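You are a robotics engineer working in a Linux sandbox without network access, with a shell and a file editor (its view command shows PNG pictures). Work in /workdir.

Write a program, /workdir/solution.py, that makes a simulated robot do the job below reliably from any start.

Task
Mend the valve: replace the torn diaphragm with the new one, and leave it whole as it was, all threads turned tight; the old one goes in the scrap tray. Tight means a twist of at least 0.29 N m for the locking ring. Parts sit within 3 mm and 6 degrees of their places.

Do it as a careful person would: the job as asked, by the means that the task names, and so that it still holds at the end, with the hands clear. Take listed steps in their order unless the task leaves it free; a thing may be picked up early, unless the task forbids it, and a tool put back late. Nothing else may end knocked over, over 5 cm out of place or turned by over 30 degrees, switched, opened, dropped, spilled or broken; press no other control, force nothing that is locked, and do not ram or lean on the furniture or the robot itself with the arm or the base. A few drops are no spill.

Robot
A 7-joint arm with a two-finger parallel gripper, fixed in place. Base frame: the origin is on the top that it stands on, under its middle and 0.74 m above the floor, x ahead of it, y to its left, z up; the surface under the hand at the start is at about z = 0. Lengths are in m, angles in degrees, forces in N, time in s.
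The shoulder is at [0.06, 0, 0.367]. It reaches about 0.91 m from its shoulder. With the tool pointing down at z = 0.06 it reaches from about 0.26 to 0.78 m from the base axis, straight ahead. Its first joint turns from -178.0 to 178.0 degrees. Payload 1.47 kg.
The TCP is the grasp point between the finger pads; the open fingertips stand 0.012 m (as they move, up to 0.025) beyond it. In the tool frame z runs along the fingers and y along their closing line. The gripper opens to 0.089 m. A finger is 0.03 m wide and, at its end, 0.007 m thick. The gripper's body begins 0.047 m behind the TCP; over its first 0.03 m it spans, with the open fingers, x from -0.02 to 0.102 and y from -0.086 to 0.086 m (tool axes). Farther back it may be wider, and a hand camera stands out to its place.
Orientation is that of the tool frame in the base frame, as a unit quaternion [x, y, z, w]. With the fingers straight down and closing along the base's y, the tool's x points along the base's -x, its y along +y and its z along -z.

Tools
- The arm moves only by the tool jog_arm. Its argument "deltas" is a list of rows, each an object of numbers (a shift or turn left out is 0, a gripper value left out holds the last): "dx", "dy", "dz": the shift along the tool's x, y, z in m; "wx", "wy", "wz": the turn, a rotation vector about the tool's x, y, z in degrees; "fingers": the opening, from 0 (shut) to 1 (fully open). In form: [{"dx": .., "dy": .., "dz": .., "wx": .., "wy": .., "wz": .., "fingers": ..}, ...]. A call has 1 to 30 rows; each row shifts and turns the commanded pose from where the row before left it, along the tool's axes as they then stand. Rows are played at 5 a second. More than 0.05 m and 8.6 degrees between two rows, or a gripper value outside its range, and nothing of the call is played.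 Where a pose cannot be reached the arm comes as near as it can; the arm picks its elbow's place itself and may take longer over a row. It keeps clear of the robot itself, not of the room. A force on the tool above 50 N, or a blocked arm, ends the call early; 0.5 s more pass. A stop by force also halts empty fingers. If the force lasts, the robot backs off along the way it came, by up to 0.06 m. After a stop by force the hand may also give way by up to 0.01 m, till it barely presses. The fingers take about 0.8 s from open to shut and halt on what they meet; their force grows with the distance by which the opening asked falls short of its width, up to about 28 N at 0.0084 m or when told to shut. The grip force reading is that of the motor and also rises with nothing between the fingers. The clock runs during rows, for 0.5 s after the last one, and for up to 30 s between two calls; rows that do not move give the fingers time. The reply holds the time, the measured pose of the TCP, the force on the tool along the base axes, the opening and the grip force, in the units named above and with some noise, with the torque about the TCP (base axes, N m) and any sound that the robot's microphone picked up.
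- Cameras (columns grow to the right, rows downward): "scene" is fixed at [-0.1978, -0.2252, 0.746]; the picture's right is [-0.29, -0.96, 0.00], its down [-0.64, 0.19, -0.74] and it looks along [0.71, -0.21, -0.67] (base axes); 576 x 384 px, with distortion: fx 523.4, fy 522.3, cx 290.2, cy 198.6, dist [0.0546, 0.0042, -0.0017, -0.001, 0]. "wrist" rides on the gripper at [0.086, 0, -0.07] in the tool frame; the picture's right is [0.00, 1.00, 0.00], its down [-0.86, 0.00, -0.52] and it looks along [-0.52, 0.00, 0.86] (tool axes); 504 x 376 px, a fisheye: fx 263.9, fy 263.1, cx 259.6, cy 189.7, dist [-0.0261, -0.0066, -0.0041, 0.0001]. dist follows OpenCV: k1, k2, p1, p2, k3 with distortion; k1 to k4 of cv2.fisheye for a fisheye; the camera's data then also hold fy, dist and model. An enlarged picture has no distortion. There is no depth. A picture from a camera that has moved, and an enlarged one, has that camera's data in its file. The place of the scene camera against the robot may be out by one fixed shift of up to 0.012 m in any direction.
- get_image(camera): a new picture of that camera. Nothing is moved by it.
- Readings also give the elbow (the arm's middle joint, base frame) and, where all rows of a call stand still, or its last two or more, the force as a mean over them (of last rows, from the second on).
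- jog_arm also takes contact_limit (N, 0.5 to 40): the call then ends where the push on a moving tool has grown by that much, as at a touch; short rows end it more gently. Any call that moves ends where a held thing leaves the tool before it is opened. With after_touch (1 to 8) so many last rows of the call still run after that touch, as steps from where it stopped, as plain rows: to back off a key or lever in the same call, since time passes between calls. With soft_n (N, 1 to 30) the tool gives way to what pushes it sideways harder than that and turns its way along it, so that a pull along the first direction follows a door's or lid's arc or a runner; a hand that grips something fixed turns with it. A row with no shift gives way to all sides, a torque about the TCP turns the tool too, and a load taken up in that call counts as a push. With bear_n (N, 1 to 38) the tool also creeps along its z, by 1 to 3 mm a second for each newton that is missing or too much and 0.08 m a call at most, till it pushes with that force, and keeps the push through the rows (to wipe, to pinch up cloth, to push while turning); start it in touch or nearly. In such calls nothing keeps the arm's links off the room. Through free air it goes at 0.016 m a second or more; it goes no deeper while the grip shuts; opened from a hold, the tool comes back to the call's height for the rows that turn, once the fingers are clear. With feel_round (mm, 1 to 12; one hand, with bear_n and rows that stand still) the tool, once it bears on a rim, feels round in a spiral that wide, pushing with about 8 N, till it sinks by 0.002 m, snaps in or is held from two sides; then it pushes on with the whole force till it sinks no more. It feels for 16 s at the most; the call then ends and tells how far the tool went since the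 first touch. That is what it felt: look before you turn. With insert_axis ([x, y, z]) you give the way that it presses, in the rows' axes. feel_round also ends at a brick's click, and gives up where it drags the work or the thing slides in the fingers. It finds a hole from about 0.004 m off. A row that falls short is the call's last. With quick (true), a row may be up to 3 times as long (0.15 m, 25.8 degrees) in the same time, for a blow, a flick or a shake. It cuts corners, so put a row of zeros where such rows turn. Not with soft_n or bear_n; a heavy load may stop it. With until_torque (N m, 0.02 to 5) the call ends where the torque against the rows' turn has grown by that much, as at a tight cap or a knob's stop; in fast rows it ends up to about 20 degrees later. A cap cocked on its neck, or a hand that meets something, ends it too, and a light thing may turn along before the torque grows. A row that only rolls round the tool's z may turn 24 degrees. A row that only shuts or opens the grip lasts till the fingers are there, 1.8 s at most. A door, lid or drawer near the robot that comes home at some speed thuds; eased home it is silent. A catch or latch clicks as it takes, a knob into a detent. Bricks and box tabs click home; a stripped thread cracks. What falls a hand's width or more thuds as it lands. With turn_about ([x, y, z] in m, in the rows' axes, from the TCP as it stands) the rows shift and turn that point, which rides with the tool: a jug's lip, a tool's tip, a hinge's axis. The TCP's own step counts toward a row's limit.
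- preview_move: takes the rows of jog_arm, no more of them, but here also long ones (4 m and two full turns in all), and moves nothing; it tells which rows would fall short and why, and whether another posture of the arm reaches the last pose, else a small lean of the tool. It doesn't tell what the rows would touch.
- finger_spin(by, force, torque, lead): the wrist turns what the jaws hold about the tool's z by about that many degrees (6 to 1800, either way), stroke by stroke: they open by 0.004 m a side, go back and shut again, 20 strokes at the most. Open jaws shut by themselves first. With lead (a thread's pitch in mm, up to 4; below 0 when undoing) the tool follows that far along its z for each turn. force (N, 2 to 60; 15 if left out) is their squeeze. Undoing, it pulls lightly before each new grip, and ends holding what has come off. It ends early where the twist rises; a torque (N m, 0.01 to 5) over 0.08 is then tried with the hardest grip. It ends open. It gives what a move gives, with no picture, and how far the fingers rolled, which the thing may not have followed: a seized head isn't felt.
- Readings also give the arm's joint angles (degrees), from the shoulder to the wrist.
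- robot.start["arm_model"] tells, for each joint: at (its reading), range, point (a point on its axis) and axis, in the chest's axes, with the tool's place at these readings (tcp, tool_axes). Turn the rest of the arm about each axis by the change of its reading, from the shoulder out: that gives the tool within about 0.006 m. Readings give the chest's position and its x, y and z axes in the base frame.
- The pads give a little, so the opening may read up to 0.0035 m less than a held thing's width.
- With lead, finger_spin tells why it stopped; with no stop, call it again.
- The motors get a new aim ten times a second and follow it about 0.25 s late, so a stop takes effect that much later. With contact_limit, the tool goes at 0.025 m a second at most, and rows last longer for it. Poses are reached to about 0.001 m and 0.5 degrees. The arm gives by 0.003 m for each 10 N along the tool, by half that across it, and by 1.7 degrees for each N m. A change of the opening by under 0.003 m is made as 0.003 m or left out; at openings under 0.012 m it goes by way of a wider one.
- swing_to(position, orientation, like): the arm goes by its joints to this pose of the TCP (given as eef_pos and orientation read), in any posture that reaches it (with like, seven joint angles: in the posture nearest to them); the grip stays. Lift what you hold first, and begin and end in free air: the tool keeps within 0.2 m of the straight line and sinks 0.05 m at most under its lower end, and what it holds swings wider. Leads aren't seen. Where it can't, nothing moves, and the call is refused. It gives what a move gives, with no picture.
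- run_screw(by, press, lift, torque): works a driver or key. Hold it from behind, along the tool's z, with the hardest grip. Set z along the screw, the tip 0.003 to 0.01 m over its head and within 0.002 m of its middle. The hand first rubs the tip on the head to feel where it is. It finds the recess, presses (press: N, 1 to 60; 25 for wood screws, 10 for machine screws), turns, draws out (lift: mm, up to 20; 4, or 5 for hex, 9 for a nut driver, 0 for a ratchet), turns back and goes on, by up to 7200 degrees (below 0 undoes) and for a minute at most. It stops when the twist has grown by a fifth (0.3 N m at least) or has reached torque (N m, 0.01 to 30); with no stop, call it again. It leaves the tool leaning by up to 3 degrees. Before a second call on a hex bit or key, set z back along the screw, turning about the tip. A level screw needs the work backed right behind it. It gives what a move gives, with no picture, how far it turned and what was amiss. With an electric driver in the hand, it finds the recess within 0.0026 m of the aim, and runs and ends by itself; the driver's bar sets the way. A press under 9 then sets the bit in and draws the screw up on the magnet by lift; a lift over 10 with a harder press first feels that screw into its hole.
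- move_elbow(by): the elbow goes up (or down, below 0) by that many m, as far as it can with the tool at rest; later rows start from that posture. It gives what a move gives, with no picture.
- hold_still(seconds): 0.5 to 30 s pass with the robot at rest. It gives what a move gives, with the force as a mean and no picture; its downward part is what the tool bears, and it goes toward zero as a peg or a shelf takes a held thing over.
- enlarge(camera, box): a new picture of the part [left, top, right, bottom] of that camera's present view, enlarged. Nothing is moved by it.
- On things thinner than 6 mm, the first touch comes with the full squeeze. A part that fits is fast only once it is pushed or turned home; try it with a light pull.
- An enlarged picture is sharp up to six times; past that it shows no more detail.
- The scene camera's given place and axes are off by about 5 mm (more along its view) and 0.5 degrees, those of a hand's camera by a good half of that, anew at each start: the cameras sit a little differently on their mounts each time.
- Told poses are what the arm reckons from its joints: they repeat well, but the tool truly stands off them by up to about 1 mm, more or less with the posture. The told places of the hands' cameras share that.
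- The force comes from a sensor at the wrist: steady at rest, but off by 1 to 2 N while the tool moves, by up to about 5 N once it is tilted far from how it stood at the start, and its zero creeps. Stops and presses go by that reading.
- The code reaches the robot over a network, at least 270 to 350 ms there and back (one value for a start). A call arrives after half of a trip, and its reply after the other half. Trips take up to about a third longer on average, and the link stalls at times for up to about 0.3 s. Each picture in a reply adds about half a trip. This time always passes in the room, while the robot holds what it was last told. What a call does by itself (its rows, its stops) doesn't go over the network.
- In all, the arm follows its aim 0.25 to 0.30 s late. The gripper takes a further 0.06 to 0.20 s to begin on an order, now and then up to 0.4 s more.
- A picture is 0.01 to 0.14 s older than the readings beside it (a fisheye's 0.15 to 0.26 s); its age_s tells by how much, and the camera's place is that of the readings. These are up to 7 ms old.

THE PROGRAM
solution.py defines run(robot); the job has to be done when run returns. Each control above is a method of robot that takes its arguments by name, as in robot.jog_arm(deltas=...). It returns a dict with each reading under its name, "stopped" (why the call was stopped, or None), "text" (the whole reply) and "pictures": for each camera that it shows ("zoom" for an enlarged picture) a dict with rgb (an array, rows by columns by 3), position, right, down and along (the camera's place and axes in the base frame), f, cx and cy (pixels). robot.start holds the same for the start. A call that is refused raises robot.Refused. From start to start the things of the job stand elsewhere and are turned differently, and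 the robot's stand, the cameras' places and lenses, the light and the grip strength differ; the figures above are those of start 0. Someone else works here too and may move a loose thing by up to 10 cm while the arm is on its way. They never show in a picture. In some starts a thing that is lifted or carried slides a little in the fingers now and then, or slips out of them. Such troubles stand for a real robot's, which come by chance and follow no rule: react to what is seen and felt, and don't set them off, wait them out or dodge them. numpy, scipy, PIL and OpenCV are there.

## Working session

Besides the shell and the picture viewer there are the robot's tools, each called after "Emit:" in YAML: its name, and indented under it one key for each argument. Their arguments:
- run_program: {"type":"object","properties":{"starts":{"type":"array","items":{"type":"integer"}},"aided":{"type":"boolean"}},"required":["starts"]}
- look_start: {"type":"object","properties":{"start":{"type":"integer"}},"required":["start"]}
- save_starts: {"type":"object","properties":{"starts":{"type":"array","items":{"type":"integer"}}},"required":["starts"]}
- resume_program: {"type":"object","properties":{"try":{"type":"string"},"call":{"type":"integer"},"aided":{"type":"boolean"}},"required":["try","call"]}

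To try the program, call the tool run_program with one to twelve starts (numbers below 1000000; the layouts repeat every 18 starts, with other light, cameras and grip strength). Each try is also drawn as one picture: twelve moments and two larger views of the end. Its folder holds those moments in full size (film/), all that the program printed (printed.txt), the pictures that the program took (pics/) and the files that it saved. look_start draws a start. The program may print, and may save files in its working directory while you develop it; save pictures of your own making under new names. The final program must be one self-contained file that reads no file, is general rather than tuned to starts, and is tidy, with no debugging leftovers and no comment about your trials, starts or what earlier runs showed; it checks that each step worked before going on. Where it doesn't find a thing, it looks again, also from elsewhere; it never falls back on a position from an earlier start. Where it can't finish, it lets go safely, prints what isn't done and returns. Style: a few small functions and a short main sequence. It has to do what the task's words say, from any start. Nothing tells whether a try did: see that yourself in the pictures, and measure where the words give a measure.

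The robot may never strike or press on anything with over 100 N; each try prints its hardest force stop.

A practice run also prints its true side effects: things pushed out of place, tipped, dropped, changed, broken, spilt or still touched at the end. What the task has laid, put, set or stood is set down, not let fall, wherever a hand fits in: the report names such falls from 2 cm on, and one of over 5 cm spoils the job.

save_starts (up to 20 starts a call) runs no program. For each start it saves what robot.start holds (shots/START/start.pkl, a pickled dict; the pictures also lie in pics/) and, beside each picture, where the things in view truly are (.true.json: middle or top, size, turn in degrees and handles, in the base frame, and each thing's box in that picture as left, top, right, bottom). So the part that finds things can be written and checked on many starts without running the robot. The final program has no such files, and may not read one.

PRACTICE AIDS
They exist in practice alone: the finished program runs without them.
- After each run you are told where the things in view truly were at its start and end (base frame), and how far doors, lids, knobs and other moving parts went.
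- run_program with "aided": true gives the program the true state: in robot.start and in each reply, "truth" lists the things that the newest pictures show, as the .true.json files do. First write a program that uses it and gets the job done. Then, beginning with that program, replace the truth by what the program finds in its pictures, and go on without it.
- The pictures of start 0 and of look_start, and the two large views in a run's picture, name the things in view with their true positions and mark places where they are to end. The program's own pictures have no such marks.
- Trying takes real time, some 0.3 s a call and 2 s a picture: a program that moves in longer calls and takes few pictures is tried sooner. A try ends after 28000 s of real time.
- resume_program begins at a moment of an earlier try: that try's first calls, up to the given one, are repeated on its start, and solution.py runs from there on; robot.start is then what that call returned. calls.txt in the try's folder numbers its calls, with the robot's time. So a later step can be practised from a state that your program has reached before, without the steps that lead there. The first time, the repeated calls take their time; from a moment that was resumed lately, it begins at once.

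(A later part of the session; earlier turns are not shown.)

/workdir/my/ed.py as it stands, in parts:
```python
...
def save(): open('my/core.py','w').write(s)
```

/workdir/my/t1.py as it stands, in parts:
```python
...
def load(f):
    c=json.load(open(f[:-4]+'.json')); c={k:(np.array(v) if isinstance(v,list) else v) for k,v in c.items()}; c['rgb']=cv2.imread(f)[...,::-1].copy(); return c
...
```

```bash
cd /workdir; md5sum solution.py; ls runs/057_start257; tail -14 runs/057_start257/calls.txt | cut -c1-260; ls runs/057_start257/pics | grep -c png; ls runs/057_start257/pics | tail -30 | tr '\n' ' '; cat runs/057_start257/pics/$(ls runs/057_start257/pics | grep json | tail -1) | head -c 900; echo; cat my/dev.py | head -80
```

```text
32f40aedf5098f7ba31dbb743bc1b795  solution.py
calls.txt
film
film.png
pics
printed.txt
solution.py
469 814.5 s jog_arm
470 815.7 s jog_arm
471 816.8 s jog_arm
472 817.9 s jog_arm
473 820.0 s jog_arm
474 824.4 s jog_arm
475 825.5 s jog_arm
476 826.7 s jog_arm
477 828.2 s jog_arm
478 830.0 s jog_arm
479 831.5 s jog_arm
480 833.0 s hold_still
481 833.4 s enlarge
482 835.4 s jog_arm
50
328_zoom.json 328_zoom.png 343_zoom.json 343_zoom.png 358_zoom.json 358_zoom.png 364_zoom.json 364_zoom.png 368_zoom.json 368_zoom.png 383_zoom.json 383_zoom.png 397_zoom.json 397_zoom.png 403_zoom.json 403_zoom.png 412_zoom.json 412_zoom.png 427_zoom.json 427_zoom.png 436_zoom.json 436_zoom.png 441_zoom.json 441_zoom.png 450_zoom.json 450_zoom.png 459_zoom.json 459_zoom.png 533_zoom.json 533_zoom.png {"position": [0.4164, -0.3259, 0.2246], "right": [-0.672, 0.7405, 0.001], "down": [0.6333, 0.574, 0.519], "along": [0.3838, 0.3495, -0.8548], "f": 890.9, "cx": 252.3, "cy": 269.6, "age_s": 0.166}


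# ======== development wrapper (not part of the final program)
import pickle, traceback, sys
_T={}; _N=[0]; _LOG=open('log.txt','w'); _REC=[]; _B=[None]
def _log(*a): print(*a,file=_LOG,flush=True)
def _f(v): return '['+' '.join(f'{x*1000:.1f}' for x in v)+']'
def _foot(t):
    c=np.array(t['centre']); h={'locking ring':.024,'valve bonnet':.041,'valve spring':.014,'support plate':.014}.get(t['name'],.022); return c-[0,0,h/2]
DROP={}; NEAR=None; TOPPLE=0; STOP_AFTER=None; _RNG=[None]; _DONE=set()
def _inject(k):
    b=_B[0]; h=b.arm.held if b else None; rows=k['deltas']
    if not h or len(k)>1 or len(rows)<4 or np.hypot(rows[0].get('dx',0),rows[0].get('dy',0))<0.012: return k
    if _RNG[0] is None: _RNG[0]=np.random.default_rng(int(abs(b.valve[0])*1e7)+int(abs(b.arm.mount[0])*1e8))
    key=(h.name,_STEP[0])
    if key in _DONE: return k
    _DONE.add(key)
    if _RNG[0].random()>DROP.get(h.name.split()[-1],0): return k
    rg=_RNG[0]; n=len(rows); i=int(rg.integers(n//2,n-1) if _STEP[0]!='fit' else rg.integers(0,max(1,n//2))); rows=[dict(r) for r in rows[:i+2]]
    if NEAR:
        a,g=b.arm.tool.pos*FLAT,b.arm.aim.pos*FLAT; L=apart(a,g); d=rg.uniform(*NEAR); go=min(d,L) if apart(a,b.valve)<0.02 else max(L-d,0.001); m=int(np.ceil(go/0.03))
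        st=b.arm.tool.rot.inv().apply(unit(g-a)*go/m); rows=[dict(dx=st[0],dy=st[1],dz=st[2]) for _ in range(m)]+[{'fingers':min(1,(h.width+0.012)/0.089)},{},{}]
        up=b.arm.tool.rot.inv().apply(UP*0.025); rows+=[dict(dx=up[0],dy=up[1],dz=up[2]),{},{},{'fingers':0}]
        _log('INJECT',h.name,_STEP[0],'d',round(d,3),'call',_N[0]); return dict(deltas=rows)
    if rg.random()<TOPPLE:
        a=float(rg.choice([-8,8])); m=int(rg.integers(4,7)); ax='wy'
        rows=rows[:i+1]+[{'dz':-0.02}]+[{ax:a}]*m+[{},{'fingers':min(1,(h.width+0.02)/0.089)},{},{}]+[{ax:-a}]*m+[{'fingers':0}]
    else: rows[i]['fingers']=min(1,(h.width+0.012)/0.089); rows.append({'fingers':0})
    _log('INJECT',h.name,'row',i,'of',len(k['deltas'])); return dict(deltas=rows)
_STEP=[None]; _SPOT=[None]
class _Proxy:
    def __init__(s,r): s.r=r; s.start=r.start; s.Refused=r.Refused; s.note(r.start); s.t=0
    def note(s,r):
        for t in r.get('truth') or []:
            if 'centre' not in t: continue
            o=_T.get(t['name']); _T[t['name']]=t
            b=_B[0]; held=b.arm.held if b else None
            if o and not (held and held.name==t['name']) and t['name']!='locking ring' and (np.abs(np.array(o['centre'])-t['centre']).max()>0.0025 or abs(o['tilt']-t['tilt'])>2):
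                _log(f"      MOVED {t['name']} {_f(_foot(o))}->{_f(_foot(t))} tilt {t['tilt']}")
    def __getattr__(s,n):
        def f(**k):
            k0=k
            if n=='jog_arm': k=_inject(k)
            r=getattr(s.r,n)(**k); _N[0]+=1
            if k is not k0: r=dict(r,stopped='the held thing left the tool')
            if 'eef_pos' in r:
                s.t=r['time']
                ex=[l for l in r['text'].split('\n') if l.split(':')[0] not in ('taken','time','eef_pos','orientation','force','mean force','torque','gripper_width','grip_force','joint angles','elbow','chest position','chest axes',"joints allow a turn about the tool's z of") and 'changed by as much' not in l and 'torque grew' not in l and 'of its own' not in l]
                o=' '.join(f'{a}={b}' for a,b in k.items() if a not in('deltas','position','orientation','like'))
                _log(f"   #{_N[0]} t{s.t} {sys._getframe(1).f_code.co_name if n!='jog_arm' else len(k['deltas'])} {o} p{_f(r['eef_pos'])} w{r['gripper_width']*1000:.1f} F{r['force']} M{r['torque'][2]} J{[int(a) for a in r['joint angles']]} {'STOP' if r['stopped'] else ''}",('NOTE '+' | '.join(ex)[:200]) if ex else '')
            s.note(r); return r
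        return f
_locate=locate
def locate(view,shape,guess,side,rise,tilt,others=()):
    pose,share=_locate(view,shape,guess,side,rise,tilt,others); k=dict(side=side,rise=rise,tilt=tilt,others=others)
    name=next((p.name for p in (TORN,NEW,PLATE,SPRING,BONNET,RING) if p.shape is getattr(shape,'shape',shape)),'body' if shape is BODY else 'whole')
    t=_T.get(name); fr=sys._getframe(1); who=[]
    while fr and len(who)<2:
        if fr.f_code.co_name not in('spot','inspect','<genexpr>','<listcomp>'): who.append(fr.f_code.co_name)
        fr=fr.f_back
    if who[0]=='lying_poses' and share<0.3: return pose,share
    _log(f"  SEE #{_N[0]} {name} {'<'.join(who)} share {share:.2f} at {_f(pose.pos)} tilt {pose.tilt:.1f} dguess {_f(pose.pos-guess.pos)}",f"err {_f(pose.world(getattr(shape,'shape',shape).height/2*UP)-t['centre'])} ttilt {t['tilt']}" if t else '')
    _REC.append(dict(spot=_SPOT[0],valve=_B[0].valve,yaw=_B[0].yaw,n=_N[0],name=name,who=who,cam={a:b for a,b in view.picture.items() if a!='rgb'},eye=view.eye,axes=view.axes,guess=(guess.pos,guess.rot.as_quat()),pose=(pose.pos,pose.rot.as_quat()),share=share,truth=t,squeeze=getattr(shape,'scale',[1,1])[1],
        k={a:b for a,b in k.items() if a!='others'},others=[(s.opening if isinstance(s,Jaws) else next((p.name for p in (TORN,NEW,PLATE,SPRING,BONNET,RING) if p.shape is s),'body'),q.pos,q.rot.as_quat()) for s,q in k.get('others',())]))
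    return pose,share
_persist=persist
def persist(bench,step,part,**k):
    _STEP[0]=step.__name__
    if STOP_AFTER==(step.__name__,part.name): raise Trouble('dev stop')
    _log('STEP',step.__name__,part.name,'call',_N[0]); return _persist(bench,step,part,**k)
_init=Bench.__init__
def _binit(s,r): _init(s,r); _B[0]=s
Bench.__init__=_binit
_cal=calibrate
def calibrate(b): _cal(b); _log('MOUNT',_f(b.arm.mount[:3]),np.degrees(b.arm.mount[3:]).round(2),'valve',_f(b.valve),'yaw',b.yaw)
_search=search
def _bsearch(b,part,around):
    _log('SEARCH',part.name,_N[0])
    try: _search(b,part,around)
    finally:
```

```bash
cd /workdir; python3 - <<'E'
import json,glob,numpy as np
from PIL import Image,ImageDraw
runs=sorted(glob.glob('runs/056_*')+glob.glob('runs/057_*'))
S=130
sheet=Image.new('RGB',(S*12,S*8))
for i,r in enumerate(runs):
    fs=sorted(glob.glob(r+'/pics/*_zoom.json'))
    P=np.array([json.load(open(f))['position'] for f in fs])
    near=(np.linalg.norm((P-P[-1])[:,:2],axis=1)<0.02)&(P[:,2]<0.3)
    idx=[k for k in range(1,len(fs)) if near[k] and near[k-1] and (k==len(fs)-1 or not near[k+1])][-5:]
    for j,k in enumerate([idx[0],idx[1],idx[2],idx[4]]):
        im=Image.open(fs[k][:-4]+'png').convert('RGB').resize((S,S),Image.LANCZOS)
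        if j==0: ImageDraw.Draw(im).text((2,2),r[-3:],fill='yellow')
        sheet.paste(im,(((i%3)*4+j)*S,(i//3)*S))
sheet.save('my/final_sheet.png')
E
```

```text
(no output)
```

View /workdir/my/final_sheet.png

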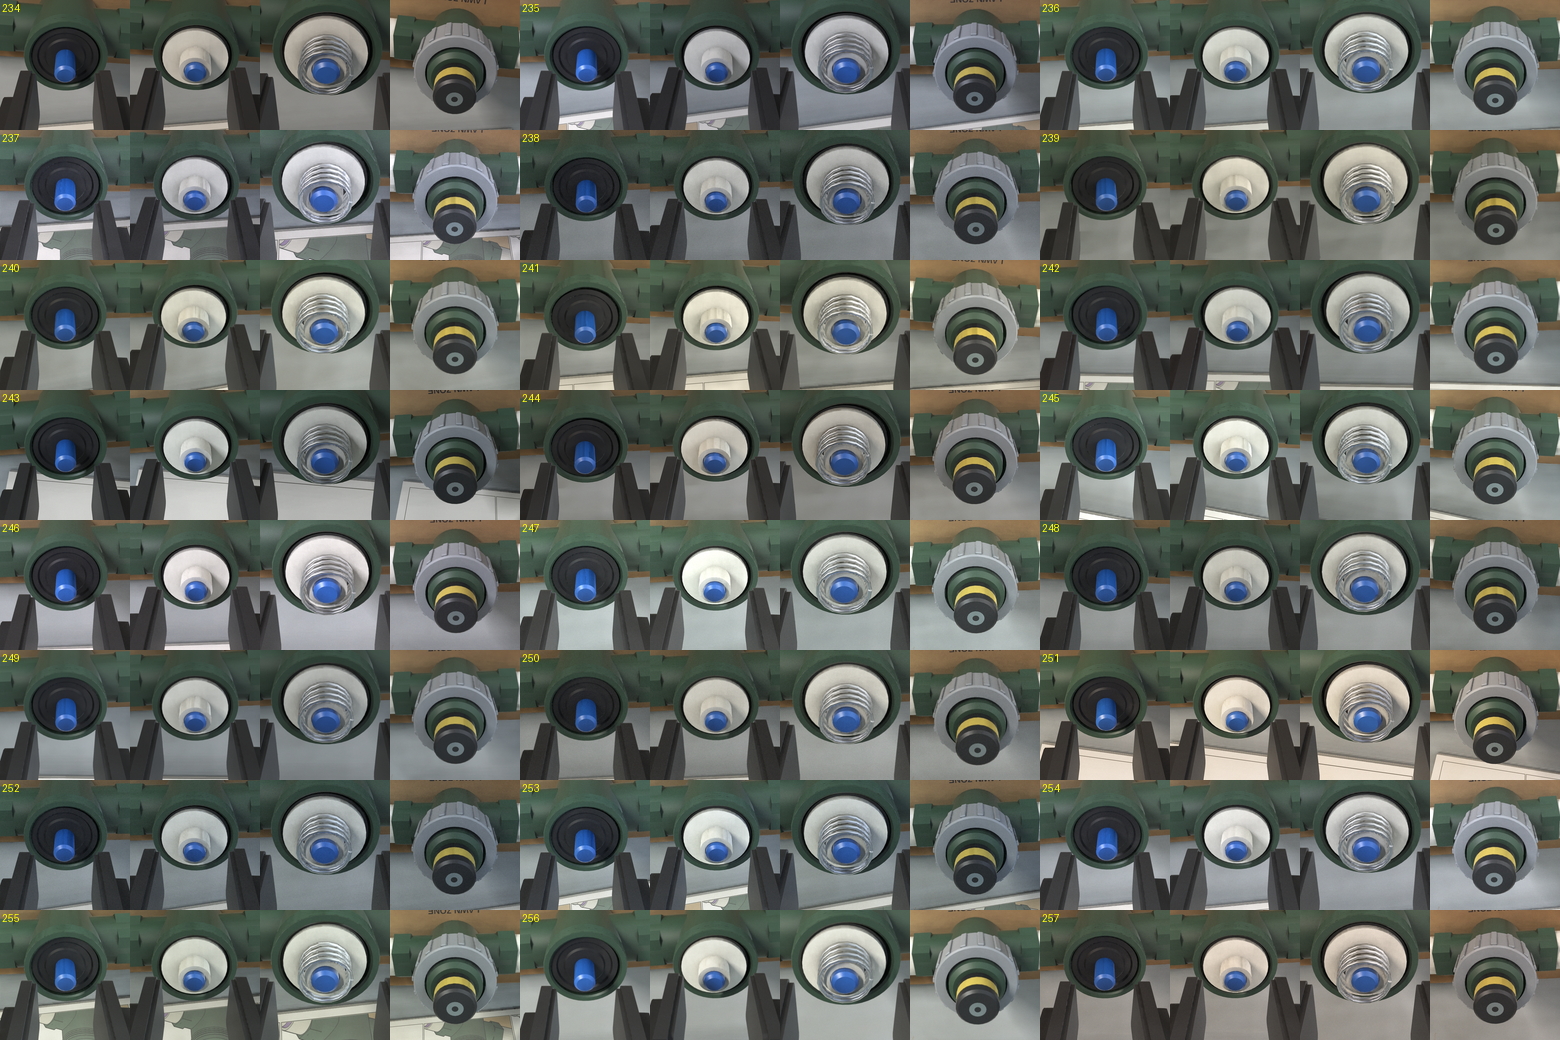

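```bash
cd /workdir; cmp solution.py runs/057_start257/solution.py && cmp solution.py runs/056_start234/solution.py && echo same; for f in runs/*_start20[0-9]/printed.txt runs/*_start21[01]/printed.txt; do d=$(dirname $f); cmp -s $d/solution.py my/core_v5.py && ! grep -q mended $f && { echo $d; cut -c1-200 $f; }; done; cat runs/05[67]_*/printed.txt | sort | uniq -c
```

```text
same
runs/035_start205
Trying again, as the support plate slipped out of the fingers.
Trying again, as the support plate cannot be found.
Trying again, as the support plate cannot be found.
Stopped, as the support plate cannot be found. Not done: fit the support plate, fit the valve spring, fit the valve bonnet, fit the locking ring.
     24 The valve is mended.
      1 Trying again, as the support plate slipped out of the fingers.
      2 Trying again, as the valve bonnet slipped out of the fingers.
      1 Trying again, as the valve spring slipped out of the fingers.
```

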